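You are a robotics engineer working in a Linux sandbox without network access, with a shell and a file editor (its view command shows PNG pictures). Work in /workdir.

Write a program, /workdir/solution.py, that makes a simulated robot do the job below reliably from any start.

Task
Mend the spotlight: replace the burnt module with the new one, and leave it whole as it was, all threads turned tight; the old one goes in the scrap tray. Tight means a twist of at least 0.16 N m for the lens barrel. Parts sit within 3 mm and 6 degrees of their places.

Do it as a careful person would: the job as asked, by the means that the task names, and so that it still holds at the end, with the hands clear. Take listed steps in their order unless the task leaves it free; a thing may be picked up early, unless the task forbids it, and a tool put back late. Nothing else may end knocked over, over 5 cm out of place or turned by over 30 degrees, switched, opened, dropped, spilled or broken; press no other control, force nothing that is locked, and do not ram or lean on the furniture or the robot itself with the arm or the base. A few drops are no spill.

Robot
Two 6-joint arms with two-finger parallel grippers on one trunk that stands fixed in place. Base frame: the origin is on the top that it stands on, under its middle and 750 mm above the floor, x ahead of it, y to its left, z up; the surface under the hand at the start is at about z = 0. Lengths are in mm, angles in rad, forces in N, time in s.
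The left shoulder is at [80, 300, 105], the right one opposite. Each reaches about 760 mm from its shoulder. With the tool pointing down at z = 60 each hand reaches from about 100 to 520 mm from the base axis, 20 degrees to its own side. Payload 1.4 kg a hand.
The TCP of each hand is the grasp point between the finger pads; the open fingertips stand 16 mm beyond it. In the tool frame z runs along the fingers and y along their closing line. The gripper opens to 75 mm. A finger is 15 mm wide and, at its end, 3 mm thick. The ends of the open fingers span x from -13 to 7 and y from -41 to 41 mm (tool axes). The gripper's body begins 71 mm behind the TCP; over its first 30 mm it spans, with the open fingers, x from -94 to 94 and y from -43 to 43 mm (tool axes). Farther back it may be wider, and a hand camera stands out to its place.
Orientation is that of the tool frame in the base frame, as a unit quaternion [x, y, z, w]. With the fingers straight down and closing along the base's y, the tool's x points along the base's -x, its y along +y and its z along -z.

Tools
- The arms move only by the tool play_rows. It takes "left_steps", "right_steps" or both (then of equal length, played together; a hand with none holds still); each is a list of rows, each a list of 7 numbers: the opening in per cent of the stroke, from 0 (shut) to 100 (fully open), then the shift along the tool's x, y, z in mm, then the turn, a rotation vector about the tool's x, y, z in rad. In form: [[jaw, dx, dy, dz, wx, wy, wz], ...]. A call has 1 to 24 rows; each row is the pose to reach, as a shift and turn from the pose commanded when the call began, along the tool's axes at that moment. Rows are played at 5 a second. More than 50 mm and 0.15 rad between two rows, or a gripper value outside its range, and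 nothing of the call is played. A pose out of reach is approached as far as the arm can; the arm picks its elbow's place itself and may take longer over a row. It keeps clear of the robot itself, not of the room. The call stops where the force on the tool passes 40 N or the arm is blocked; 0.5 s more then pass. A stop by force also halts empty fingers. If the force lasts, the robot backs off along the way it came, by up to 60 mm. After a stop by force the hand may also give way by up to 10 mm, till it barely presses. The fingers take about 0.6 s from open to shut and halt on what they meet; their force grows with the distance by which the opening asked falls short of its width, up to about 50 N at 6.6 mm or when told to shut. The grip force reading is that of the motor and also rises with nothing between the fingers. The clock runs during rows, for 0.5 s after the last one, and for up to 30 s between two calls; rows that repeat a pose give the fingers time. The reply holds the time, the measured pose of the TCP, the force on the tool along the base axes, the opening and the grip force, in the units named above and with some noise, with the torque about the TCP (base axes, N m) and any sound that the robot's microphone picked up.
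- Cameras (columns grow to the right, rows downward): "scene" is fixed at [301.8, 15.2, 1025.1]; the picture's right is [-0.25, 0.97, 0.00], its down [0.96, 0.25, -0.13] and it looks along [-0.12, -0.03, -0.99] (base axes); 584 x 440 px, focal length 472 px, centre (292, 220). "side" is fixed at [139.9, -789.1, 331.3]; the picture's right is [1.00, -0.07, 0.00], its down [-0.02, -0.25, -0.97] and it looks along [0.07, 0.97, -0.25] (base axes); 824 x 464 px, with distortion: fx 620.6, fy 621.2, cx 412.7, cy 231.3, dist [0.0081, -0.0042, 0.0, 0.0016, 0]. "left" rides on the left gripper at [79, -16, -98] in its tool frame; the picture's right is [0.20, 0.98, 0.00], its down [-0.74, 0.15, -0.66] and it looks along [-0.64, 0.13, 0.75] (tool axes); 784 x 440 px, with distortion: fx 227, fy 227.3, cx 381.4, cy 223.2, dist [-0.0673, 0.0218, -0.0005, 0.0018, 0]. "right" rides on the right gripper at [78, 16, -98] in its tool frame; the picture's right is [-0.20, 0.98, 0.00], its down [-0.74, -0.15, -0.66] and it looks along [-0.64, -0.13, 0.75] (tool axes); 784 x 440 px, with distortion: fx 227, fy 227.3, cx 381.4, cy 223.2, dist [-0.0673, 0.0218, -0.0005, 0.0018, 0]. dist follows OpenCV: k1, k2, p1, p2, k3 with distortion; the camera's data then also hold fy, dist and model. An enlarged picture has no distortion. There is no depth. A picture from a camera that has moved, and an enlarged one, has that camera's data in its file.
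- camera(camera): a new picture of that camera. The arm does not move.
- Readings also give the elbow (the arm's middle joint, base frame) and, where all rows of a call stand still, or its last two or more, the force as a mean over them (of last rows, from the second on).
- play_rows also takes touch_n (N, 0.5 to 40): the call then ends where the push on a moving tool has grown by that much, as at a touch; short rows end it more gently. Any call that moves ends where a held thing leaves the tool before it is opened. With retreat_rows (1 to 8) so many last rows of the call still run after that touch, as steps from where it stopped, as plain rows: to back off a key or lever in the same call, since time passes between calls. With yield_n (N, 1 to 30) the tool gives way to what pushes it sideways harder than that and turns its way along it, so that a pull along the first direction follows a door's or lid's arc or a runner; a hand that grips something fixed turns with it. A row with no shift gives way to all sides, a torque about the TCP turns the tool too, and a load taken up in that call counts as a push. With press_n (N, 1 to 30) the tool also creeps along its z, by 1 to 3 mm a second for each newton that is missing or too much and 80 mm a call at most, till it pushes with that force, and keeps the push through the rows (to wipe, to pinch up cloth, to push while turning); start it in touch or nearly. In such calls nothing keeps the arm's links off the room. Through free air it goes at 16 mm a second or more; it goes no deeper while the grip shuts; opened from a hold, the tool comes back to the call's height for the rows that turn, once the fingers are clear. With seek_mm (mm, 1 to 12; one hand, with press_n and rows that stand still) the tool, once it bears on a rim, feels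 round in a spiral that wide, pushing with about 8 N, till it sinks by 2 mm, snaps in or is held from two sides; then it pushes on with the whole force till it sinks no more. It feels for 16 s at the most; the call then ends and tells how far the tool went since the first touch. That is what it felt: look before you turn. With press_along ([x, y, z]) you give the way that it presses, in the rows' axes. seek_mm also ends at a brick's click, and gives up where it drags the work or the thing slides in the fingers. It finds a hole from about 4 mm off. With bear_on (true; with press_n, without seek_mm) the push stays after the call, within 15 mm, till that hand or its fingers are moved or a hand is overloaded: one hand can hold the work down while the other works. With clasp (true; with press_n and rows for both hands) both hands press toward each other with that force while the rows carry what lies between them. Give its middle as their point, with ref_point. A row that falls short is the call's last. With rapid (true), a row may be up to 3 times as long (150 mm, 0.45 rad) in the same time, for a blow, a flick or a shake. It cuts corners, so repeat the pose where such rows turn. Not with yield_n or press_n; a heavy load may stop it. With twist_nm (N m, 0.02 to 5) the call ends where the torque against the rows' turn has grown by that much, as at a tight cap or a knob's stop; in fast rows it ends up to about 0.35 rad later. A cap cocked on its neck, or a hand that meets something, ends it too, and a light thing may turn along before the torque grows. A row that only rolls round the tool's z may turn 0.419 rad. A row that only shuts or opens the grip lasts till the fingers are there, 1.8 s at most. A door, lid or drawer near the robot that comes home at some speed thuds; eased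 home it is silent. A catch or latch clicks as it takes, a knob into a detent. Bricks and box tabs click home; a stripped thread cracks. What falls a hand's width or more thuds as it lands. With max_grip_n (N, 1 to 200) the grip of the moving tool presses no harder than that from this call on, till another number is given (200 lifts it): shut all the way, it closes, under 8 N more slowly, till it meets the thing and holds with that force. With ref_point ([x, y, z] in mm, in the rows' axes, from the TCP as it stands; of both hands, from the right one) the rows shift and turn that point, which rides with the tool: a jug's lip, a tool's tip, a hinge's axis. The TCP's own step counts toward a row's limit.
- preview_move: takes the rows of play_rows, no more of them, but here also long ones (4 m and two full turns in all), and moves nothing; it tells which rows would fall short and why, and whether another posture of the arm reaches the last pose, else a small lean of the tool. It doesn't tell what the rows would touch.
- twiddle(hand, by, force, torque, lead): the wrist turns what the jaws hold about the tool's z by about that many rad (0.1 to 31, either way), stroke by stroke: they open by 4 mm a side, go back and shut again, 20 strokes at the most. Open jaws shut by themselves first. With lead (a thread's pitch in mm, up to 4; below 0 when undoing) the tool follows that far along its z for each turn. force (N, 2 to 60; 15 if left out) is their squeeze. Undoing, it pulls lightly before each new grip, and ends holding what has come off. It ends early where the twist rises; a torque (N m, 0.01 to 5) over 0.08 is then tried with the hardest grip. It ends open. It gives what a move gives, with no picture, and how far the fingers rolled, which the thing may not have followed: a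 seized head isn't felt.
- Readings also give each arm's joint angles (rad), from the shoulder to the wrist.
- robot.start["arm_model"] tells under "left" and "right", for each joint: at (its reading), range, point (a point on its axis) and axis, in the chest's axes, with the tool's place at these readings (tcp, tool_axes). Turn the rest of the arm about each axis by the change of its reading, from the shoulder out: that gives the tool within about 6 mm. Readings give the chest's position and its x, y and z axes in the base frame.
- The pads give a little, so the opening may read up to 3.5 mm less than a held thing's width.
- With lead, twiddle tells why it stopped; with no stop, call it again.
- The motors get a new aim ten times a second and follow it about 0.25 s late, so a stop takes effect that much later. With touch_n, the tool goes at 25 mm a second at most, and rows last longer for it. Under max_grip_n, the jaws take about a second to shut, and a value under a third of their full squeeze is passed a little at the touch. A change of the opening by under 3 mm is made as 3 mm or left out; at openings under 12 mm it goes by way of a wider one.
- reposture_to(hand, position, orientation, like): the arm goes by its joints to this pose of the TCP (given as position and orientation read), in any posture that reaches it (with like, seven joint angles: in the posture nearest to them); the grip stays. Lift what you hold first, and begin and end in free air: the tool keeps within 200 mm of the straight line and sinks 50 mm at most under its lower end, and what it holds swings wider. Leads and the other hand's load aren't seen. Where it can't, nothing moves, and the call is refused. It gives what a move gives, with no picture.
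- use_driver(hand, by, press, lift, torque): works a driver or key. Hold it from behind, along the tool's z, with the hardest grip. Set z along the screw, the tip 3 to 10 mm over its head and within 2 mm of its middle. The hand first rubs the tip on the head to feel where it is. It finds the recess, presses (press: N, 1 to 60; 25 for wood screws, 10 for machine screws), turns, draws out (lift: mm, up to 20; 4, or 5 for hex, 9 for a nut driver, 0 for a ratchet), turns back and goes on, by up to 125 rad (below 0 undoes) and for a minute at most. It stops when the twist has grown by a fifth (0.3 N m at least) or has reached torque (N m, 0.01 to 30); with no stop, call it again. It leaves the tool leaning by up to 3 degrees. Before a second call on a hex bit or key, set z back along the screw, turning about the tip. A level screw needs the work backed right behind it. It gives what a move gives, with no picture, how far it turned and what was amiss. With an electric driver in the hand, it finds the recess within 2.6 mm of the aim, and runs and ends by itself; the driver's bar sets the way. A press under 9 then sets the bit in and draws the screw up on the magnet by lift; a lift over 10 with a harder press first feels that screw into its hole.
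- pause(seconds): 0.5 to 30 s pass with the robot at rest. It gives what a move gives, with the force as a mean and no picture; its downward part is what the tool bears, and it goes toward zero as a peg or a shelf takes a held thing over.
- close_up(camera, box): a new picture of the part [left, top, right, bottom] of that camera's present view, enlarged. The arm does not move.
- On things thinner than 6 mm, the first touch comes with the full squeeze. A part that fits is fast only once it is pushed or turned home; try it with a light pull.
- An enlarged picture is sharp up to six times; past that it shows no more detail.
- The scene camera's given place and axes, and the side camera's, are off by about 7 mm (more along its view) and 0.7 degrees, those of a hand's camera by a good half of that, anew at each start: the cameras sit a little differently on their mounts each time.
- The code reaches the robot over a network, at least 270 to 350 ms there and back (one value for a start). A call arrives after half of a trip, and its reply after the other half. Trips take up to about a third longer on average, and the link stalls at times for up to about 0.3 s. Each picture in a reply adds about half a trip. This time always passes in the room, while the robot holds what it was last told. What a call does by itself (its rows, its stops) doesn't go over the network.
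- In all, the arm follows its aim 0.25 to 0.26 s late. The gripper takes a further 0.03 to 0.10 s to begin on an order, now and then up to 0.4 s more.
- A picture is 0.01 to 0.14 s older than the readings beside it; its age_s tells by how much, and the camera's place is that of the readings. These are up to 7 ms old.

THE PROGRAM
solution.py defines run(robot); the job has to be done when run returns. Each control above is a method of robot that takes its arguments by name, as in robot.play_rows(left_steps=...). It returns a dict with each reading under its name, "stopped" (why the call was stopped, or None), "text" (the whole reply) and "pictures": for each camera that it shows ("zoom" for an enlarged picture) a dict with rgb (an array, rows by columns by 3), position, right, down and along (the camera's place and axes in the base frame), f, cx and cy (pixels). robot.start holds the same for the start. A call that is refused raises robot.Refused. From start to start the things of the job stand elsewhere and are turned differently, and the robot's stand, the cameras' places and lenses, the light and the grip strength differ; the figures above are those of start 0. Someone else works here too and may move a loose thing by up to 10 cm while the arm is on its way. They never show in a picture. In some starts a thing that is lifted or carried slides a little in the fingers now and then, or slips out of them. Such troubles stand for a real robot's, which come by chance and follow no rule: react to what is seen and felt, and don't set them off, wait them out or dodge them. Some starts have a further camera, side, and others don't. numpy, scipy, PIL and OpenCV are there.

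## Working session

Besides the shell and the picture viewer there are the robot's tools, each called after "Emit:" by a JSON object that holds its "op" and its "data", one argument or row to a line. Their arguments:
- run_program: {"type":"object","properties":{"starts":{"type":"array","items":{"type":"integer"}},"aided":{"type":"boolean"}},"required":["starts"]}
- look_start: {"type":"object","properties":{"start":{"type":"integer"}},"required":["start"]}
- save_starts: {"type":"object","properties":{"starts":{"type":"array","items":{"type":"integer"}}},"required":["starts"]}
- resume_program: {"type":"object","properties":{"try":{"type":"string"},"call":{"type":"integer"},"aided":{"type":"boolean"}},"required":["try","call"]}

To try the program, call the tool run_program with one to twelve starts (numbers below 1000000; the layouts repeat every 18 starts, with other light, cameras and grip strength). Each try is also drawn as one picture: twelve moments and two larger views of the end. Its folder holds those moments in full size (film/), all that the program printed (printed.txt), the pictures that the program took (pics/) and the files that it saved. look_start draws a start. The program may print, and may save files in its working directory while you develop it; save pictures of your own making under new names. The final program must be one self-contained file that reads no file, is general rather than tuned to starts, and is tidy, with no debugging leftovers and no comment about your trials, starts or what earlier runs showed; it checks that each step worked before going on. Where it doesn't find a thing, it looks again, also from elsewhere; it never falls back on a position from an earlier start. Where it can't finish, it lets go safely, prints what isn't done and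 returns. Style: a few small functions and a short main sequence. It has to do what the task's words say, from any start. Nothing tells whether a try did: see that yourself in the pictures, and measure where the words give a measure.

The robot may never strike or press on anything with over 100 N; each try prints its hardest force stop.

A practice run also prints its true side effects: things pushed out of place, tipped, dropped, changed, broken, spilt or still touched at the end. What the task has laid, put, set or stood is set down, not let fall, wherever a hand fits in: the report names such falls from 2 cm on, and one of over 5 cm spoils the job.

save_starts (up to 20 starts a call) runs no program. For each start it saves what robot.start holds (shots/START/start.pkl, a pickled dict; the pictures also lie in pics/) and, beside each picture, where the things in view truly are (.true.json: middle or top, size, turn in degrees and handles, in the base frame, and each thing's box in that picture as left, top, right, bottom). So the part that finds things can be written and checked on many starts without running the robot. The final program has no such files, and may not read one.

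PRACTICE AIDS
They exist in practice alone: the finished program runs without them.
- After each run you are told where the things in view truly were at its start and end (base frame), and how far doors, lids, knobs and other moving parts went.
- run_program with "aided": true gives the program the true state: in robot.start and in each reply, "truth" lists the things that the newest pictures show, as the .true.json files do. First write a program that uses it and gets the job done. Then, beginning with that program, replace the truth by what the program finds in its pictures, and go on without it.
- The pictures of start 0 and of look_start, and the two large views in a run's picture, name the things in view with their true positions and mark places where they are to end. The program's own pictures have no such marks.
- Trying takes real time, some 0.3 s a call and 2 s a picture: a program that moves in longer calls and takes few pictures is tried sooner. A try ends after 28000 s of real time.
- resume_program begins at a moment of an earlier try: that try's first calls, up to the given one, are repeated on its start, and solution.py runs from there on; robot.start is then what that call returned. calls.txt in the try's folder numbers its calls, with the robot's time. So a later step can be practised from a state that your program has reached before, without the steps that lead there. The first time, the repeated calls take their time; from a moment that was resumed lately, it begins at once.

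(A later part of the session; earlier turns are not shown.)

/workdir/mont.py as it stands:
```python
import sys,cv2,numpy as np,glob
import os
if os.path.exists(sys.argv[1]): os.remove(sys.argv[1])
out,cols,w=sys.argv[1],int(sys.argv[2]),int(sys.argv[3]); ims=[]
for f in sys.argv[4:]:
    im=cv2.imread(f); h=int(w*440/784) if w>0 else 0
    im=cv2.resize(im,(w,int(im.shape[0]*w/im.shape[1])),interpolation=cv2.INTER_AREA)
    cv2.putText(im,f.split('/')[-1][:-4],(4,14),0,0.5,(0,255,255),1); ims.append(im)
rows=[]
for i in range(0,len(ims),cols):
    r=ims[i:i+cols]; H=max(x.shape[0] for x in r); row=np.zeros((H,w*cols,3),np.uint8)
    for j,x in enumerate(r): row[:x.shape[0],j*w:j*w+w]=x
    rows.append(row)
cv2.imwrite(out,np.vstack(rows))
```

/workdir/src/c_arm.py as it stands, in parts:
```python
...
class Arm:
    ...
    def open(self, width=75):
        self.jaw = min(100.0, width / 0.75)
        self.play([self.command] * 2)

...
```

```bash
cd /workdir/runs/012_start6; cut -c1-200 printed.txt | sed 's/stopped in row.*/STOP/' | head -150
```

```text
[0 4s]    play r 14  p [ 259.2 -465.7  155.2] lag [-0.1 -1.8  4.8] [-0.3 -0.6  0.1] F [0.3, -0.1, -0.5] Mz 0.01 open 75.0
[0 7s]    play l 14  p [259.1 466.7 156.9] lag [-0.   0.8  3.1] [ 0.1 -0.3 -0.2] F [0.2, -0.9, -0.6] Mz 0.01 open 75.0
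[0 7s] find new module 0.9667491 [ 302. -188.    0.] [191.84 185.28 152.07]
[0 7s] plan lens barrel [(0.59, 'right', 20, 46), (0.56, 'right', 20, 31), (0.56, 'right', 20, 61)]
[0 10s]    play r 2  p [ 259.3 -465.9  155.6] lag [-0.2 -1.6  4.4] [-0.3 -0.5  0.1] F [0.6, -0.2, 0.4] Mz 0.0 open 75.0
[1 10s] mount right [ 89.84  15.46 -98.93] [0.44, 0.44, 0.44, 0.8, 0.8]
[1 10s] sweep [ -8.67 101.34]
[1 16s]    play r 22  p [268.8 -80.6 153.3] lag [3.5 2.8 1.7] [ 0.2 -0.4 -0.1] F [-1.0, -0.2, -0.6] Mz -0.02 open 75.0
[2 16s] fix 0.99 [11.9  5.6  1.8] [-1.  -2.5  1.6]
[2 20s]    play r 12  p [273.5 -78.9 153.8] lag [1.1 0.3 0.9] [0.4 0.2 0.3] F [-0.3, 0.4, -0.6] Mz -0.02 open 75.0
[3 20s] fix 0.95 [-0.4  4.3  0.7] [ 1.3 -0.7  0. ]
[3 22s]    play r 2  p [273.2 -74.5 154.6] lag [1.  0.2 0.8] [0.2 0.2 0.3] F [-0.6, -0.6, -0.5] Mz -0.04 open 75.0
[3 27s]    play r 20  p [271.2 -76.2 155. ] lag [0.3 0.6 0.5] [-0.1 -0.2 -0.2] F [-0.3, -1.1, 0.0] Mz -0.01 open 75.0
[4 27s] fix 0.94 [-0.7 -3.9 -0.6] [-0.6  1.1 -0.2]
[5 27s] fix 0.95 [-0.  0. -0.] [-0.   0.1  0. ]
[5 27s] see lens barrel 0.94 [-0.7  0.2  0.8] [0.1 0.  0.1] at [-0.7  0.2 62.8] [0.1 0.  0.1] TRUE [264.0, -79.0] yaw -87.0 tilt 0 z 62.0
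[5 29s]    play r 2  p [271.5 -74.3 145. ] lag [-0.4 -0.5 -1.8] [-0.2 -0.5 -0.3] F [-0.1, 0.4, 0.0] Mz 0.04 open 75.0
[6 29s] fix 0.95 [ 0.3 -0.3 -0.1] [-0.   0.  -0.1]
[6 29s] see lens barrel 0.96 [ 0.1 -0.1 -0.3] [-0. -0.  0.] at [-0.6  0.2 62.5] [0.1 0.  0.1] TRUE [264.0, -79.0] yaw -87.0 tilt 0 z 62.0
[6 32s]    play r 4  p [270.7 -75.6 108. ] lag [ 0.1 -0.1  0.7] [ 0.2 -0.7 -0.1] F [1.4, 0.7, 0.5] Mz 0.01 open 75.0
[7 32s] fix 0.97 [-0.1 -0.4 -0.3] [-0.1 -0.   0.1]
[7 32s] see lens barrel 0.97 [ 0.1 -0.1 -0.2] [-0.  -0.   1.1] at [-0.5  0.1 62.2] [0.  0.  1.2] TRUE [264.0, -79.0] yaw -87.0 tilt 0 z 62.0
[7 34s]    play r 2  p [271.1 -75.6 107.8] lag [-0.  -0.   1.1] [ 0.6 -0.9  0. ] F [0.4, 0.3, -0.7] Mz -0.02 open 75.0
[7 36s]    play r 2 {'max_grip_n': 25} p [271.4 -75.6 107.5] lag [-0.3 -0.   1.4] [ 0.6 -0.8  0. ] F [0.7, 0.8, 0.1] Mz -0.07 open 53.3
[7 40s]    play r 18  p [274.8 -81.1 107.5] lag [-0.4  2.6  1. ] [0.5 0.3 1.1] F [0.2, -0.7, -0.4] Mz -0.06 open 53.3
[8 40s] fix 0.93 [-0.4  2.4  0.8] [ 0.1 -0.6 -0.1]
[8 40s] see lens barrel 0.83 [ 0.6 -1.6  1.2] [-2.  -0.4  0.1] at [ 0.1 -1.5 63.4] [-2.  -0.4  1.3] TRUE [264.0, -79.0] yaw 23.0 tilt 0 z 63.0
[8 42s]    play r 2  p [274.2 -78.4 108.4] lag [-0.2  2.4  0.9] [0.6 0.2 1. ] F [0.2, -0.7, 0.1] Mz -0.03 open 75.0
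[8 47s]    play r 18  p [270.6 -76.6 107.9] lag [0.7 1.1 0.7] [-0.1 -0.1 -0.3] F [-0.9, -1.6, -0.7] Mz 0.03 open 75.0
[8 49s]    play r 2 {'max_grip_n': 25} p [271.9 -74.2 108. ] lag [-0.5 -1.3  0.6] [-0.5 -0.1 -0.1] F [-0.6, -0.5, 0.4] Mz 0.07 open 53.8
[8 54s]    play r 18  p [274.4 -77.8 107.9] lag [ 0.  -0.6  1.7] [-0.1  0.2  0.7] F [-1.4, -1.0, -2.5] Mz -0.07 open 53.8
[9 54s] fix 0.94 [ 0.  -0.1 -0.2] [ 0.2 -0.  -0.1]
[9 54s] see lens barrel 0.79 [-0.  -0.   0.6] [-0.   0.4 -0.7] at [ 0.1 -1.6 64. ] [-2.  -0.   0.7] TRUE [264.0, -79.0] yaw 133.0 tilt 0 z 63.0
[9 56s]    play r 2  p [274.5 -78.  107.9] lag [-0.1 -0.6  1.6] [-0.1  0.2  0.7] F [-1.3, -0.2, -0.3] Mz -0.02 open 74.6
[9 60s]    play r 18  p [270.9 -76.4 107.9] lag [0.5 1.  1.9] [-0.  -0.2 -0.3] F [-0.5, -0.8, -1.0] Mz 0.0 open 74.6
[9 63s]    play r 2 {'max_grip_n': 25} p [272.  -74.  108.1] lag [-0.6 -1.5  1.7] [-0.6  0.2 -0.1] F [-0.4, 0.2, -0.5] Mz 0.03 open 53.8
[9 67s]    play r 18  p [274.6 -78.  108.6] lag [-0.2 -0.5  1.6] [-0.1  0.3  0.7] F [1.1, 0.4, 1.3] Mz -0.03 open 53.8
[10 67s] fix 0.92 [-0.4  0.6 -0. ] [-0.   0.   0.1]
[10 67s] see lens barrel 0.81 [0.1 0.  0.6] [ 0.1 -0.4 -0. ] at [ 0.2 -1.6 64.6] [-2.  -0.4  0.7] TRUE [264.0, -79.0] yaw -118.0 tilt 0 z 64.0
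[10 70s]    play r 2  p [274.  -77.2 108.7] lag [ 0.  -0.7  1.5] [-0.1  0.3  0.7] F [0.7, 0.4, -0.8] Mz -0.01 open 74.8
[10 74s]    play r 18  p [270.4 -76.5 108.8] lag [1.  1.  1.6] [-0.1  0.  -0.3] F [0.1, -0.6, -0.5] Mz 0.03 open 74.8
[10 76s]    play r 2 {'max_grip_n': 25} p [271.1 -73.5 109.7] lag [ 0.3 -2.1  0.7] [-0.6  0.  -0.2] F [0.8, 0.4, -0.2] Mz -0.01 open 53.9
[10 81s]    play r 18  p [274.6 -77.8 109.7] lag [-0.2 -0.7  1.2] [-0.2  0.4  0.6] F [-0.4, -1.0, 0.3] Mz 0.0 open 53.9
[11 81s] fix 0.93 [-0.3  0.2 -0.1] [0.  0.1 0.1]
[11 81s] see lens barrel 0.76 [ 0.1 -0.1  0.7] [-0.   0.1 -0. ] at [ 0.2 -1.7 65.3] [-2.  -0.3  0.6] TRUE [264.0, -79.0] yaw -9.0 tilt 0 z 65.0
[11 83s]    play r 2  p [273.4 -78.2 109.8] lag [ 0.7 -0.1  0.9] [0.1 0.  0.2] F [-0.7, 0.0, -0.7] Mz 0.02 open 74.9
[11 88s]    play r 18  p [270.9 -76.5 110. ] lag [0.5 1.  1. ] [-0.2 -0.1 -0.3] F [-0.4, -1.0, -1.5] Mz 0.01 open 74.9
[11 90s]    play r 2 {'max_grip_n': 25} p [271.2 -73.2 110.7] lag [ 0.2 -2.3  0.3] [-0.7 -0.2 -0.1] F [0.4, 1.7, 0.9] Mz 0.01 open 53.8
[11 94s]    play r 18  p [274.1 -77.4 110.7] lag [ 0.3 -1.   0.8] [0.1 0.3 0.5] F [0.2, 1.5, -0.2] Mz -0.03 open 53.8
[12 94s] fix 0.96 [ 0.2 -0.3  0.1] [ 0.  -0.1  0. ]
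[12 94s] see lens barrel 0.76 [-0.1  0.1  0.6] [-0.   0.3 -0.2] at [ 0.1 -1.6 65.9] [-2.  -0.   0.4] TRUE [264.0, -79.0] yaw 100.0 tilt 0 z 65.0
[12 97s]    play r 2  p [274.6 -77.9 110.8] lag [-0.1 -0.8  0.8] [-0.   0.4  0.3] F [-0.5, 0.2, -0.4] Mz -0.02 open 74.8
[12 101s]    play r 18  p [270.4 -76.7 110.7] lag [1.  1.2 1. ] [-0.2 -0.1 -0.6] F [-0.3, -0.7, -0.2] Mz 0.01 open 74.8
[12 104s]    play r 2 {'max_grip_n': 25} p [271.9 -74.1 111.4] lag [-0.5 -1.4  0.3] [-0.5  0.1 -0.2] F [-1.0, 0.9, 0.2] Mz -0.01 open 53.6
[12 108s]    play r 18  p [274.2 -77.6 111.7] lag [ 0.2 -0.8  0.4] [-0.1  0.3  0.7] F [0.2, 0.5, 0.1] Mz 0.02 open 53.4
[13 108s] fix 0.96 [-0.1  0.1  0. ] [ 0. -0.  0.]
[13 108s] see lens barrel 0.78 [0.2 0.2 0.5] [ 0.3 -1.5  0.3] at [ 0.3 -1.4 66.4] [-1.8 -1.5  0.8] TRUE [264.0, -79.0] yaw -152.0 tilt 0 z 66.0
[13 110s]    play r 2  p [274.  -77.5 112.1] lag [ 0.4 -0.8  7. ] [0.2 0.1 0.5] F [-0.7, 0.9, -5.0] Mz -0.07 open 53.4
[14 110s] fix 0.95 [ 0.3 -0.  -0.3] [ 0.1 -0.  -0. ]
[14 110s] see lens barrel 0.78 [-0. -0.  0.] [-0.   0.1 -0. ] at [ 0.3 -1.4 66.4] [-1.8 -1.4  0.7] TRUE [264.0, -79.0] yaw -152.0 tilt 0 z 66.0
[14 112s]    play r 2  p [274.5 -77.5 111.6] lag [ 0.1 -0.8  0.2] [0.2 0.1 0.5] F [-0.3, 0.5, 0.4] Mz -0.05 open 53.4
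[14 114s]    play r 2  p [274.5 -77.5 111.6] lag [ 0.1 -0.8  0.2] [0.1 0.2 0.5] F [0.2, 0.6, -0.4] Mz -0.04 open 75.0
[14 118s]    play r 18  p [270.8 -76.3 110.9] lag [0.6 0.8 1.3] [-0.1 -0.3 -0.3] F [-0.1, -0.6, -0.2] Mz 0.04 open 75.0
[14 120s]    play r 2 {'max_grip_n': 25} p [271.7 -73.5 111.3] lag [-0.3 -2.   0.9] [-0.7 -0.2 -0.3] F [-0.6, -0.8, 0.2] Mz 0.03 open 53.2
[14 125s]    play r 18  p [274.2 -77.3 111.4] lag [ 0.2 -1.1  1.2] [-0.4  0.2  0.5] F [-0.5, -0.1, -0.4] Mz -0.03 open 53.0
[15 125s] fix 0.96 [-0.   0.1  0.2] [-0.1 -0.1  0. ]
[15 125s] see lens barrel 0.80 [-0.1 -0.1  0.6] [-0.1  0.6  0.2] at [ 0.2 -1.5 67. ] [-1.9 -0.9  1. ] TRUE [264.0, -79.0] yaw -42.0 tilt 0 z 66.0
[15 127s]    play r 2  p [273.9 -77.3 112. ] lag [ 0.5 -1.1  7.8] [0.  0.  0.4] F [-1.7, -0.7, -4.6] Mz -0.05 open 53.0
[16 127s] fix 0.93 [ 0.4  0.  -0.2] [ 0.1 -0.   0. ]
[16 127s] see lens barrel 0.81 [ 0.  -0.1  0. ] [-0.1 -0.   0.1] at [ 0.2 -1.6 67.1] [-2.  -0.9  1. ] TRUE [264.0, -79.0] yaw -42.0 tilt 0 z 66.0
[16 129s]    play r 2  p [274.1 -76.5 111.4] lag [ 0.7 -1.8  1.2] [0.  0.1 0.2] F [-1.6, 0.6, 1.0] Mz -0.02 open 53.0
[16 130s]    play r 2  p [275.2 -77.2 111.5] lag [-0.4 -1.2  1.1] [-0.1  0.2 -0.1] F [-1.0, 0.2, 0.4] Mz -0.04 open 75.0
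[16 135s]    play r 18  p [270.8 -76.8 111.6] lag [0.6 1.2 1.1] [-0.1 -0.1 -0.1] F [-0.4, -0.8, -0.4] Mz 0.02 open 75.0
[16 137s]    play r 2 {'max_grip_n': 25} p [271.5 -73.7 111.8] lag [-0.1 -1.9  0.9] [-0.8 -0.1 -0.2] F [-0.4, 0.2, -0.2] Mz -0.02 open 53.4
[16 142s]    play r 18  p [274.6 -77.3 112.1] lag [-0.2 -1.2  1.2] [-0.1  0.3  0.4] F [-0.3, -0.7, -0.1] Mz -0.04 open 53.3
[17 142s] fix 0.96 [-0.2 -0.4  0.2] [ 0.1  0.1 -0.1]
[17 142s] see lens barrel 0.83 [0.  0.  0.6] [ 0.   0.  -0.1] at [ 0.3 -1.5 67.6] [-2.  -0.8  0.9] TRUE [264.0, -79.0] yaw 69.0 tilt 0 z 67.0
[17 144s]    play r 2  p [273.9 -77.3 112.7] lag [ 0.2 -1.5  7.8] [0.  0.1 0.1] F [-0.8, 0.3, -3.2] Mz -0.03 open 53.3
[18 144s] fix 0.94 [ 0.4 -0.3 -0.3] [-0.  -0.  -0.1]
[18 144s] see lens barrel 0.83 [-0.1 -0.   0.1] [0.  0.2 0. ] at [ 0.2 -1.5 67.7] [-2.  -0.7  1. ] TRUE [264.0, -79.0] yaw 69.0 tilt 0 z 67.0
[18 146s]    play r 2  p [274.8 -78.  112.2] lag [-0.3 -1.2  1. ] [0.  0.1 0.1] F [-0.4, -0.9, 0.1] Mz -0.06 open 53.3
[18 147s]    play r 2  p [274.9 -78.  112.2] lag [-0.4 -1.2  1. ] [0.  0.1 0.1] F [-0.8, -1.0, -0.3] Mz 0.01 open 75.0
[18 152s]    play r 18  p [270.4 -76.8 112.5] lag [1.  1.3 0.9] [-0.1 -0.4 -0.3] F [-0.3, -1.0, 0.0] Mz -0.01 open 75.0
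[18 154s]    play r 2 {'max_grip_n': 25} p [271.6 -74.6 112.7] lag [-0.2 -1.   0.7] [-0.7 -0.1 -0.1] F [-0.1, -1.1, 0.0] Mz 0.01 open 53.6
[18 158s]    play r 18  p [274.7 -78.7 113. ] lag [-0.3  0.2  0.9] [-0.   0.2  0.4] F [-1.5, -0.6, -1.4] Mz -0.07 open 53.5
[19 158s] fix 0.94 [-0.3  0.5  0.3] [-0.2 -0.1 -0.1]
[19 158s] see lens barrel 0.82 [-0.   0.   0.6] [ 0.   0.2 -0. ] at [ 0.1 -1.5 68.3] [-1.9 -0.4  0.9] TRUE [264.0, -79.0] yaw 179.0 tilt 0 z 68.0
[19 160s]    play r 2  p [274.5 -78.3 113.8] lag [-0.3  0.4  7.4] [ 0.3 -0.1  0.3] F [0.0, -0.5, -4.7] Mz -0.04 open 53.5
[20 160s] fix 0.94 [-0.   0.3 -0.2] [-0.   0.   0.1]
[20 160s] see lens barrel 0.80 [ 0.  -0.1  0.1] [-0.1  0.  -0. ] at [ 0.2 -1.6 68.3] [-2.1 -0.4  0.9] TRUE [264.0, -79.0] yaw 180.0 tilt 0 z 68.0
[20 162s]    play r 2  p [274.6 -77.9 113.4] lag [-0.4  0.2  0.6] [ 0.3 -0.1  0.3] F [0.7, 0.5, -0.3] Mz -0.05 open 53.5
[20 164s]    play r 2  p [274.3 -77.6 113.4] lag [-0.1 -0.1  0.6] [ 0.3 -0.1  0.3] F [0.4, 0.1, 0.5] Mz -0.01 open 75.0
[20 168s]    play r 18  p [270.9 -76.7 112.8] lag [0.5 1.2 1.3] [-0.2 -0.1 -0.6] F [0.1, -0.8, -0.9] Mz 0.03 open 75.0
[20 170s]    play r 2 {'max_grip_n': 25} p [271.8 -73.4 113.5] lag [-0.4 -2.1  0.6] [-0.7  0.  -0.2] F [0.2, -1.5, 0.2] Mz -0.01 open 53.8
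[20 175s]    play r 18  p [274.6 -77.1 113.6] lag [-0.2 -1.3  0.9] [-0.   0.3  0.3] F [-1.1, -0.5, 0.4] Mz 0.04 open 53.8
[21 175s] fix 0.94 [-0.4 -0.3  0.1] [-0.   0.1  0.1]
[21 175s] see lens barrel 0.80 [ 0.2 -0.3  0.6] [-0.2 -0.1  0.1] at [ 0.4 -1.9 69. ] [-2.3 -0.5  1. ] TRUE [264.0, -79.0] yaw -70.0 tilt 0 z 68.0
[21 177s]    play r 2  p [273.1 -78.8 118.8] lag [0.9 0.1 2.8] [ 0.2 -0.   0.2] F [-1.2, -0.6, -1.4] Mz -0.02 open 53.8
[22 177s] fix 0.94 [-0.1  0.4  0.2] [-0. -0.  0.]
[22 177s] see lens barrel 0.95 [-1.7 -0.1  4.7] [1.7 0.7 0. ] at [-1.4 -2.  73.6] [-0.5  0.2  1. ] TRUE [263.0, -80.0] yaw -70.0 tilt 1 z 73.0
[23 177s] fix 0.95 [-0. -0.  0.] [-0. -0. -0.]
[23 177s] see lens barrel 0.93 [ 0.  -0.1  0. ] [-0.  -0.  -0.3] at [-1.4 -2.  73.7] [-0.5  0.1  0.8] TRUE [263.0, -80.0] yaw -70.0 tilt 1 z 73.0
[23 180s]    play r 7  p [271.1 -79.6 165.2] lag [1.7 1.3 2.5] [ 0.4 -0.2 -0. ] F [-1.5, -0.5, -1.4] Mz 0.02 open 53.8
[24 180s] fix 0.97 [ 0.6 -0.  -0.2] [ 0.2 -0.1 -0. ]
[24 180s] see lens barrel 0.78 [ 0.  -0.1  0. ] [-0.1 -0.   0. ] at [ -2.8  -3.5 119.7] [-0.7  0.3  0.8] TRUE [262.0, -81.0] yaw -70.0 tilt 1 z 119.0
[24 187s]    play r 22  p [ 402.5 -242.5   93. ] lag [ 0.7 -1.7 -3. ] [-0.1 -0.1 -0.6] F [0.1, -0.2, -0.9] Mz 0.01 open 53.8
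[25 187s] see lens barrel 0.69 [ 1.2  0.2 -1.7] [0.1 1.1 0. ]  TRUE [397.0, -245.0] yaw -161.0 tilt 0 z 48.0
[25 189s]    play r 4  p [ 402.2 -243.1   60.4] lag [ 1.2 -1.1 -2.4] [-0.1 -0.1 -0.5] F [-0.5, -0.2, -0.5] Mz 0.0 open 53.8
[25 191s]    play r 9 {'touch_n': 4} p [ 402.1 -242.7   44.6] lag [  1.4  -1.5 -16.6] [-0.2 -0.1 -0.5] F [-0.5, 0.1, 0.4] Mz 0.0 open 53.8 STOP
[25 193s]    play r 2  p [ 402.2 -243.1   44.6] lag [-0.1  0.4  0. ] [0.2 0.  0. ] F [-0.6, -0.1, 0.3] Mz -0.02 open 69.7
[25 195s]    play r 5  p [ 401.3 -243.4   79.4] lag [0.6 0.7 7. ] [ 0.4 -0.9  0. ] F [0.2, 0.4, 0.3] Mz 0.01 open 69.7
[26 195s] see lens barrel 0.97 [-1.1 -0.4  2.1] [-0.5 -1.5  0. ]  TRUE [396.0, -245.0] yaw -161.0 tilt 0 z 0.0
[26 195s] plan reflector cup [(0.69, 'right', 20, 46), (0.66, 'right', 20, 31), (0.66, 'right', 20, 61)]
[26 197s]    play r 2  p [ 401.3 -243.3   79.7] lag [0.6 0.6 6.7] [ 0.5 -0.8  0.1] F [1.8, 0.3, -0.8] Mz 0.02 open 61.7
[26 201s]    play r 13  p [274.9 -77.7 137.8] lag [-2.7 -0.1  4.6] [ 0.5 -0.4  0.4] F [0.6, 1.2, -0.1] Mz 0.02 open 61.7
[27 201s] fix 0.95 [ 1.  -1.5 -0.3] [-0.2  0.1 -0.1]
[28 201s] fix 0.96 [-0.1  0.   0.1] [-0.1  0.  -0.1]
[28 201s] see reflector cup 0.98 [-0.7 -0.6  0.1] [ 0.1 -0.2 -0. ] at [-0.7 -0.6 85.1] [ 0.1 -0.2 -0. ] TRUE [264.0, -79.0] yaw -87.0 tilt 0 z 85.0
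[28 203s]    play r 2  p [271.9 -77.8 131.3] lag [-3.  -0.6  2. ] [ 0.4 -0.3  0.3] F [1.3, 0.2, 0.5] Mz 0.01 open 61.7
[29 203s] fix 0.97 [ 0.1 -0.  -0.1] [-0.1  0.  -0. ]
[29 203s] see reflector cup 0.98 [ 0.   0.  -0.1] [ 0.1 -0.1 -0. ] at [-0.7 -0.6 85. ] [ 0.2 -0.2 -0. ] TRUE [264.0, -79.0] yaw -87.0 tilt 0 z 85.0
[29 205s]    play r 3  p [271.5 -78.3 109.1] lag [-2.8 -0.6  1.9] [ 0.4 -0.2  0.2] F [1.0, 0.8, 0.8] Mz 0.01 open 61.7
[30 205s] fix 0.96 [-0.2 -0.2  0.1] [ 0. -0. -0.]
[30 205s] see reflector cup 1.00 [ 0. -0. -0.] [ 0.  -0.   0.2] at [-0.7 -0.6 85. ] [ 0.2 -0.3  0.2] TRUE [264.0, -79.0] yaw -87.0 tilt 0 z 85.0
[30 207s]    play r 2  p [271.1 -78.6 108.2] lag [-2.3 -0.4  0.8] [ 0.4 -0.1  0.2] F [-0.4, -0.8, -0.2] Mz -0.01 open 61.7
[30 210s]    play r 2 {'max_grip_n': 8} p [271.4 -78.9 108.2] lag [-2.7 -0.1  0.8] [ 0.5 -0.1  0.4] F [0.1, -0.1, 0.1] Mz 0.01 open 38.8
[31 210s] fix 0.96 [-0.1  0.3  0.1] [ 0.1 -0.   0. ]
[31 210s] see reflector cup 1.00 [-0.2 -0.1  0.1] [-0.1  0.1  0. ] at [-0.8 -0.7 85.1] [ 0.2 -0.2  0.2] TRUE [264.0, -79.0] yaw -87.0 tilt 0 z 85.0
[31 213s]    play r 5  p [272.7 -79.1 136.5] lag [-1.4  0.6  2.8] [0.3 0.1 0.4] F [-0.6, -0.4, -1.2] Mz 0.0 open 38.8
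[32 213s] fix 0.94 [-0.4  0.7 -0. ] [0.1 0.  0.1]
[32 213s] see reflector cup 0.97 [0. 0. 0.] [ 0.1 -0.2  0. ] at [  0.1  -0.5 113.4] [ 0.1 -0.5 -0.1] TRUE [265.0, -79.0] yaw -87.0 tilt 0 z 113.0
[32 218s]    play r 16  p [ 307.8 -323.3   71.5] lag [-0.6  1.5 -3.6] [0.5 0.5 0.9] F [-0.7, -0.7, 0.3] Mz -0.02 open 38.8
[33 218s] see reflector cup 1.00 [ 0.1  0.  -0.1] [ 0.1  0.3 -0. ]  TRUE [306.0, -328.0] yaw -139.0 tilt 0 z 49.0
[33 220s]    play r 4  p [ 308.1 -323.2   37.1] lag [-0.7  1.3 -3.5] [0.5 0.5 0.8] F [-0.1, 0.3, -0.2] Mz -0.01 open 38.8
[33 222s]    play r 9 {'touch_n': 4} p [ 308.8 -323.4   22.1] lag [ -1.3   1.5 -18.4] [0.6 0.6 0.6] F [0.7, -0.8, 0.3] Mz 0.02 open 38.8 STOP
[33 223s]    play r 2  p [ 308.  -322.7   21.8] lag [ 0.8 -0.7  0.2] [-0.  -0.2 -0. ] F [-0.3, -0.2, -0.7] Mz 0.02 open 55.7
[33 225s]    play r 4  p [ 305.5 -322.5   47. ] lag [ 3.2 -0.8  4.7] [-0.1 -1.3  0.1] F [-0.2, -0.8, -1.4] Mz 0.02 open 55.7
[34 225s] see reflector cup 0.98 [-0.3  0.2  0.3] [ 0.2  0.3 -0. ]  TRUE [306.0, -328.0] yaw -139.0 tilt 0 z 0.0
[34 225s] plan burnt module [(0.69, 'right', 20, 46), (0.66, 'right', 20, 31), (0.66, 'right', 20, 61)]
[34 228s]    play r 2  p [ 305.7 -322.6   47.2] lag [ 3.  -0.7  4.5] [-0.1 -1.3  0.1] F [-0.3, -0.7, -0.8] Mz 0.01 open 59.8
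[34 232s]    play r 17  p [270.1 -81.4 126. ] lag [2.  3.7 0.1] [ 0.4 -0.8 -0.1] F [-1.1, -1.3, -0.9] Mz 0.01 open 59.8
[35 232s] fix 0.94 [ 0.8 -1.3  0.2] [ 0.1 -0.1 -0. ]
[36 232s] fix 0.95 [ 0.   0.1 -0. ] [-0. -0. -0.]
[36 232s] see burnt module 0.99 [-0.1 -0.1 -0.2] [  0.3  -0.  -89.9] at [-0.1 -0.1 73.8] [  0.3  -0.  -89.9] TRUE [264.0, -79.0] yaw -87.0 tilt 0 z 74.0
[36 235s]    play r 2  p [275.  -74.8 117.5] lag [-0.8  0.6 -5. ] [-0.7 -0.3 -0.2] F [1.1, 0.4, 1.2] Mz 0.0 open 59.8
[37 235s] fix 0.96 [-0.4  0.4 -0.6] [-0.1  0.1 -0. ]
[37 235s] see burnt module 0.99 [0.  0.  0.1] [ 0.1 -0.1  0. ] at [-0.1 -0.1 73.8] [  0.4  -0.  -89.8] TRUE [264.0, -79.0] yaw -87.0 tilt 0 z 74.0
[37 237s]    play r 3  p [270.6 -76.8  94.9] lag [ 0.9 -0.5 -5.1] [-0.8 -0.5 -0.3] F [0.6, 0.7, 0.9] Mz 0.0 open 59.8
[38 237s] fix 0.94 [ 0.4 -0.3  0.9] [ 0.1  0.  -0.1]
[38 237s] see burnt module 0.99 [-0. -0.  0.] [-0.1  0.1 -0.1] at [-0.1 -0.2 73.8] [  0.3  -0.  -89.9] TRUE [264.0, -79.0] yaw -87.0 tilt 0 z 74.0
```

```bash
cd /workdir/runs/012_start6; cut -c1-180 printed.txt | sed 's/stopped in row.*/STOP/' | sed -n '151,225p' | grep -v ' fix '; python3 ../../mont.py ../../v/a.png 4 490 p007.jpg p012.jpg p024.jpg p025.jpg p033.jpg p043.jpg p046.jpg p050.jpg p052.jpg p058.jpg p059.jpg p061.jpg
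```

```text
[38 239s]    play r 2  p [272.4 -77.5  93.1] lag [ 0.7 -1.  -5.4] [-0.5 -0.4 -0.1] F [0.3, -0.3, 0.2] Mz -0.02 open 59.8
[38 242s]    play r 2 {'max_grip_n': 20} p [272.2 -77.1  92.7] lag [ 0.9 -1.4 -5. ] [-0.6 -0.4 -0.3] F [0.4, 0.8, 3.1] Mz -0.03 open 37.0
[39 242s] see burnt module 0.79 [-0.2  0.5  0.2] [-0.2 -0.3 -0. ] at [-0.3  0.3 74.1] [  0.3  -0.4 -89.9] TRUE [264.0, -78.0] yaw -87.0 tilt 0 z 74.0
[39 245s]    play r 6  p [271.4 -78.4 118.7] lag [0.7 1.4 4.4] [ 0.6 -0.9  0.1] F [-0.2, -0.7, -0.8] Mz 0.02 open 37.0
[40 245s] see burnt module 0.76 [ 0.  0. -0.] [-0.   0.  -0.1] at [-1.7 -0.2 99.7] [ -0.6  -0.2 -90. ] TRUE [263.0, -79.0] yaw -87.0 tilt 1 z 100.0
[40 249s]    play r 15  p [260.5 140.4  70.1] lag [ 1.1 -1.3 -6.9] [-0.5 -0.2 -0.1] F [0.8, 1.4, 0.3] Mz -0.01 open 37.0
[41 249s] see burnt module 0.69 [-0. -0.  0.] [0.  0.  0.2]  TRUE [250.0, 139.0] yaw -68.0 tilt 0 z 49.0
[41 252s]    play r 4  p [261.  140.2  39.1] lag [ 0.7 -1.  -9.5] [-0.7 -0.   0. ] F [0.6, 0.9, 0.0] Mz 0.01 open 37.0
[41 254s]    play r 9 {'touch_n': 4} p [260.4 140.8  25.7] lag [  1.3  -1.5 -26.1] [-0.7 -0.   0.1] F [0.4, -1.1, 0.2] Mz 0.03 open 37.0 STOP
[41 256s]    play r 2  p [260.2 140.   25.8] lag [ 0.2  0.8 -0.1] [ 0.1 -0.2 -0.1] F [0.9, 0.0, -0.8] Mz 0.05 open 54.0
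[41 258s]    play r 4  p [260.1 138.6  46.7] lag [0.3 2.1 6.5] [ 0.9 -0.6 -0.1] F [-0.3, -0.1, 0.2] Mz -0.03 open 54.0
[42 258s] see burnt module 0.98 [ 0.9 -0.9  0.5] [-0.4 -0.2  0. ]  TRUE [250.0, 138.0] yaw -68.0 tilt 0 z 4.0
[42 262s]    play r 14  p [272.4 -77.1 113. ] lag [-0.3 -0.6  1.5] [ 0.7 -1.1 -0.2] F [1.6, 0.9, 0.7] Mz -0.02 open 54.0
[44 262s] plan new module [(0.62, 'right', 20, 85), (0.61, 'right', 20, 70), (0.61, 'right', 20, 25)]
[44 265s]    play r 2  p [271.8 -76.9 113.2] lag [-0.3 -0.4  1.5] [ 0.7 -1.1 -0.2] F [1.0, 0.8, -0.1] Mz -0.02 open 60.0
[44 270s]    play r 20  p [ 304.5 -192.1   56.6] lag [-2.8  1.5 -4.4] [ 0.7 -0.1  0.1] F [0.9, 0.9, -0.5] Mz 0.01 open 60.0
[45 270s] see new module 0.99 [-0.4 -6.1 -1.1] [-0.1  0.1  6.9]  TRUE [294.0, -197.0] yaw -170.0 tilt 0 z 0.0
[45 272s]    play r 3  p [ 300.  -196.6   36.1] lag [-1.4  1.6 -3.2] [ 0.7 -0.4  0. ] F [2.1, 0.3, -0.3] Mz -0.03 open 60.0
[46 272s] see new module 0.99 [0.5 0.4 0.6] [ 0.  -0.   0.1]  TRUE [294.0, -197.0] yaw -170.0 tilt 0 z 0.0
[46 274s]    play r 3  p [ 302.7 -195.9   22. ] lag [-2.1  1.2 -4.6] [ 0.7 -0.4 -0. ] F [-0.8, -0.1, 0.8] Mz -0.04 open 60.0
[47 274s] see new module 0.99 [-0.3 -0.1 -0.7] [-0.   0.1 -0. ]  TRUE [294.0, -197.0] yaw -170.0 tilt 0 z 0.0
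[47 276s]    play r 2  p [ 301.9 -195.2   17.5] lag [-2.4  0.1 -4.2] [ 0.5 -0.3 -0.2] F [1.9, -1.1, 4.2] Mz 0.02 open 60.0
[47 279s]    play r 2 {'max_grip_n': 20} p [ 300.8 -195.3   17.6] lag [-1.3  0.2 -4.3] [ 0.5 -0.4 -0.2] F [0.5, -0.1, 3.3] Mz 0.0 open 37.1
[48 279s] see new module 0.98 [-0.8  0.8  0.2] [ 0.1 -0.1  0.2]  TRUE [293.0, -196.0] yaw -170.0 tilt 0 z 0.0
[48 282s]    play r 5  p [ 299.7 -196.    40.4] lag [1.  0.7 3.1] [ 0.6 -1.3 -0. ] F [-0.7, -0.2, -0.4] Mz 0.0 open 37.1
[49 282s] see new module 0.86 [-0.  -0.1 -0. ] [-0.  0. -0.]  TRUE [292.0, -197.0] yaw -170.0 tilt 1 z 22.0
[49 288s]    play r 24  p [ 246.7 -118.5  114. ] lag [-0.4  1.5  0.8] [ 0.2 -0.9 -0.5] F [-0.3, -0.9, -1.2] Mz 0.04 open 37.1
[49 290s]    play r 6  p [268.8 -78.4 110.9] lag [2.8 3.  0.4] [ 0.5 -1.2 -0.5] F [-0.4, -1.4, -0.5] Mz 0.02 open 37.1
[51 290s] see new module 0.87 [-0.1  0.   0. ] [0.  0.1 0. ] at [-3.4 -4.5 92.5] [ -1.6   0.9 -89.4] TRUE [262.0, -83.0] yaw 94.0 tilt 2 z 92.0
[51 290s]    miss [ 3.4  4.5 -3.5] [ 0.5 -1.6 -0.6]
[51 292s]    play r 2  p [274.7 -73.8 111.2] lag [ 0.   1.2 -3.3] [ 0.2 -1.  -0.3] F [-0.3, -1.1, -0.6] Mz 0.05 open 37.1
[52 292s] see new module 0.90 [ 0. -0. -0.] [ 0.  -0.1  0. ] at [ 3.8  1.  92.3] [  0.6   0.  -90.2] TRUE [268.0, -78.0] yaw 93.0 tilt 0 z 92.0
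[52 292s]    miss [-3.8 -1.  -3.3] [-0.4  0.3  0.2]
[52 294s]    play r 2  p [272.5 -74.7 106.2] lag [-0.6  0.4 -2. ] [ 0.2 -0.8 -0.4] F [0.4, -0.1, -0.3] Mz 0.0 open 37.1
[53 294s] see new module 0.93 [-0.  0.  0.] [-0.  0.  0.] at [ 0.5  1.2 87.6] [  0.2  -0.2 -89.9] TRUE [265.0, -77.0] yaw 93.0 tilt 0 z 88.0
[53 294s]    miss [-0.5 -1.2  1.4] [ 0.   0.2 -0.1]
[54 294s] see new module 0.90 [-0. -0.  0.] [ 0.  0. -0.] at [ 0.5  1.2 87.6] [  0.1  -0.2 -89.9] TRUE [265.0, -77.0] yaw 93.0 tilt 0 z 88.0
[54 294s]    miss [-0.5 -1.2 -3.6] [ 0.   0.2 -0.1]
[54 297s]    play r 2  p [272.  -76.  102.2] lag [-0.8  0.9 -1.7] [ 0.4 -0.7 -0.3] F [1.1, 1.3, 0.4] Mz -0.01 open 37.1
[55 297s] see new module 0.90 [-0.  0.  0.] [0.  0.  0.1] at [-0.7  0.3 83.9] [ -0.1  -0.2 -89.9] TRUE [264.0, -78.0] yaw 93.0 tilt 0 z 84.0
[55 297s]    miss [ 0.7 -0.3  0.1] [ 0.2  0.  -0.1]
[55 299s]    play r 2  p [271.1 -75.1 102.3] lag [ 0.   0.4 -1.6] [ 0.6 -0.7 -0.4] F [0.1, -0.3, -1.2] Mz 0.02 open 37.1
[56 299s] see new module 0.90 [ 0.  0. -0.] [-0.  -0.  -0.1] at [-0.7  0.3 83.9] [ -0.1  -0.2 -89.9] TRUE [264.0, -78.0] yaw 93.0 tilt 0 z 84.0
[56 299s]    miss [ 0.7 -0.3  0.1] [ 0.2  0.1 -0.1]
[56 301s]    play r 2  p [271.5 -75.5 102.2] lag [ 0.4  0.3 -1.3] [ 0.7 -0.7 -0.4] F [1.1, 0.0, -0.6] Mz -0.01 open 37.1
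[57 301s] see new module 0.88 [-0. -0.  0.] [-0.  0. -0.] at [-0.8  0.2 83.8] [ -0.2  -0.1 -90. ] TRUE [264.0, -78.0] yaw 93.0 tilt 0 z 84.0
[57 301s]    miss [ 0.8 -0.2  0.2] [ 0.2 -0.  -0. ]
[57 303s]    play r 2  p [271.5 -75.4 102.3] lag [ 0.9  0.1 -1.1] [ 1.  -0.6 -0.4] F [0.0, 0.7, 0.3] Mz 0.01 open 37.1
[58 303s] see new module 0.90 [ 0.  0. -0.] [ 0.  -0.   0.1] at [-0.5  0.3 83.7] [ -0.1  -0.2 -89.9] TRUE [264.0, -78.0] yaw 93.0 tilt 0 z 84.0
[58 303s]    miss [ 0.5 -0.3  0.3] [ 0.2  0.1 -0.1]
[58 306s]    play r 7 {'touch_n': 5} p [271.1 -74.7  92.5] lag [ 1.2 -0.4 -7.4] [ 0.7 -0.5 -0.4] F [0.1, 0.9, 0.1] Mz 0.02 open 37.1 STOP
[59 306s] see new module 0.89 [ 0.3 -0.1 -0.1] [-0.1  0.  -0.1] at [-0. -0. 74.] [  0.1  -0.2 -90.1] TRUE [264.0, -79.0] yaw 93.0 tilt 0 z 74.0
[59 308s]    play r 2  p [271.4 -75.3  92.6] lag [ 0.1 -0.1  0. ] [0. 0. 0.] F [0.0, 0.5, 0.3] Mz -0.01 open 54.1
[59 310s]    play r 4  p [270.7 -76.7 114.7] lag [0.8 1.2 5.4] [ 0.5 -0.4 -0. ] F [0.3, 0.5, -1.3] Mz 0.0 open 54.1
[60 310s] see new module 0.97 [-0.  0. -0.] [0.1 0.  0.1] at [-0.1  0.  73.9] [  0.1  -0.2 -90. ] TRUE [264.0, -79.0] yaw 93.0 tilt 0 z 74.0
[60 310s] plan reflector cup [(0.74, 'right', 20, -5), (0.72, 'right', 20, -20), (0.72, 'right', 20, 10)]
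[60 313s]    play r 2  p [270.9 -76.  114.8] lag [0.7 1.  5.1] [ 0.5 -0.4 -0. ] F [0.5, -1.5, 0.4] Mz 0.01 open 62.2
[60 318s]    play r 24  p [ 309.2 -324.8   59.6] lag [-0.6  1.5 -3. ] [0.5 0.7 0.6] F [1.2, 0.3, 1.1] Mz -0.05 open 62.2
[61 318s] see reflector cup 0.42 [37.5 15.8 14.9] [-1.6 -8.4  5.6]  TRUE [361.0, -309.0] yaw -137.0 tilt 0 z 0.0
Traceback (most recent call last):
  File "solution.py", line 973, in run
```

View /workdir/v/a.png

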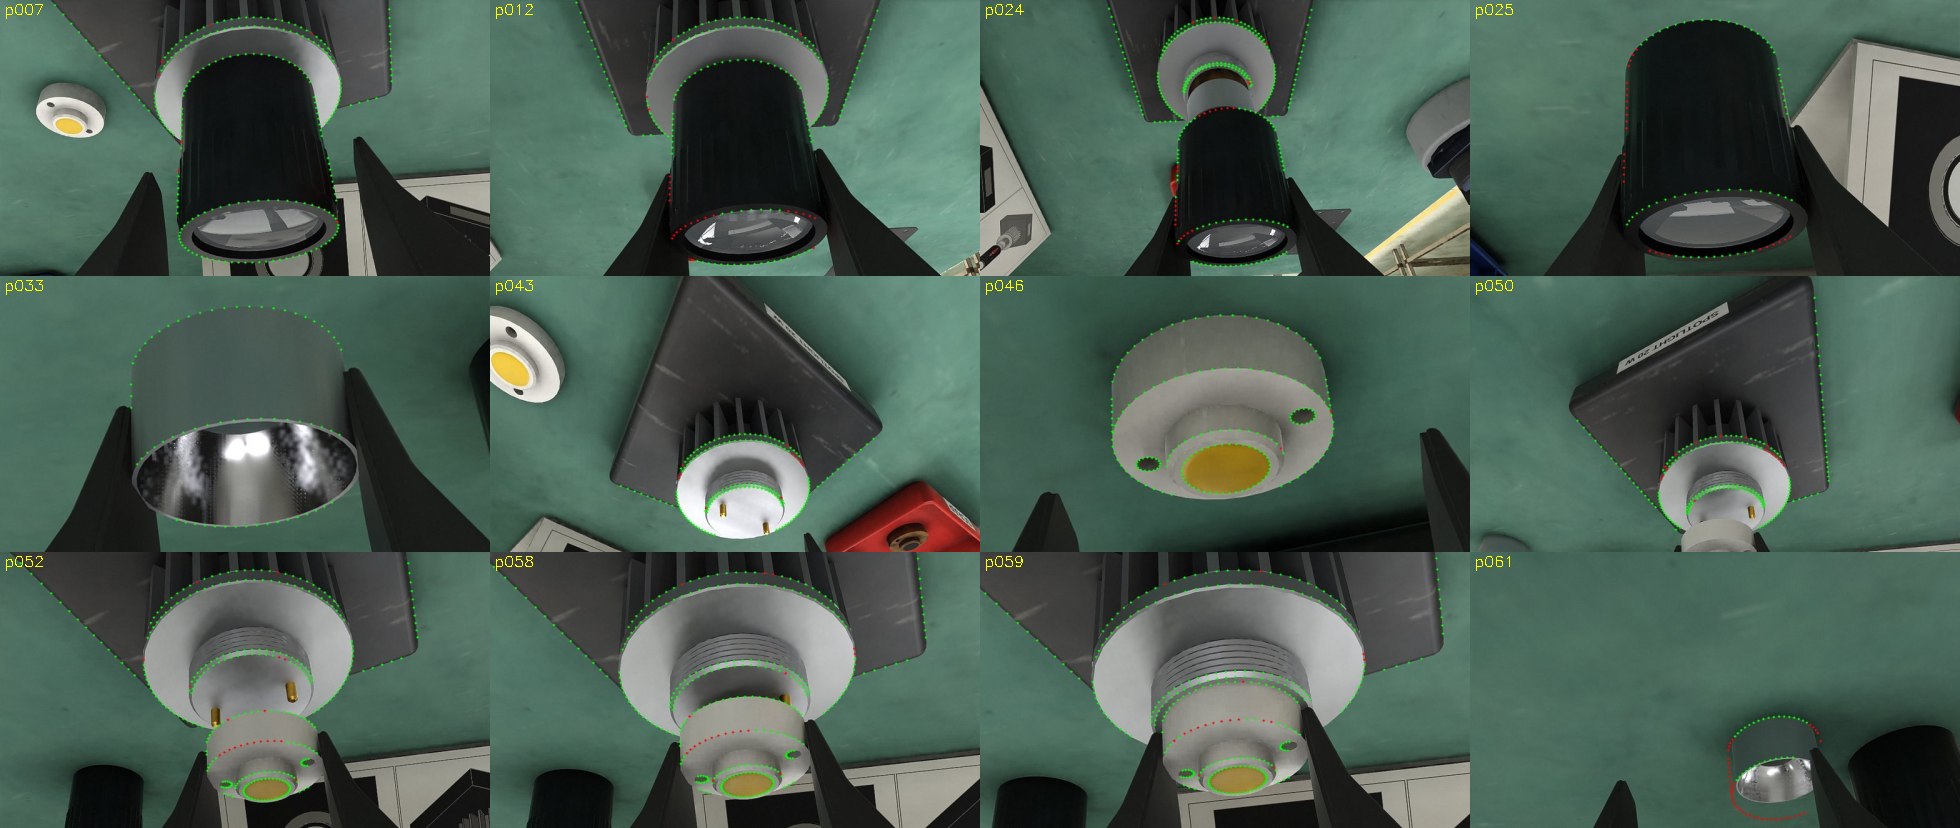

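```bash
cd /workdir; python3 - <<'E'
import pickle,cv2,numpy as np
L={e['n']:e for e in pickle.load(open('runs/012_start6/log.pkl','rb'))}
ims=[(255*(L[n]['pic']['rgb'][:,150:650,::-1]/255.)**.55).astype('uint8') for n in (5,7,12,24,25,26)]
cv2.imwrite('v/a.png',np.vstack([np.hstack(ims[:3]),np.hstack(ims[3:])]))
E
```

```text
(no output)
```

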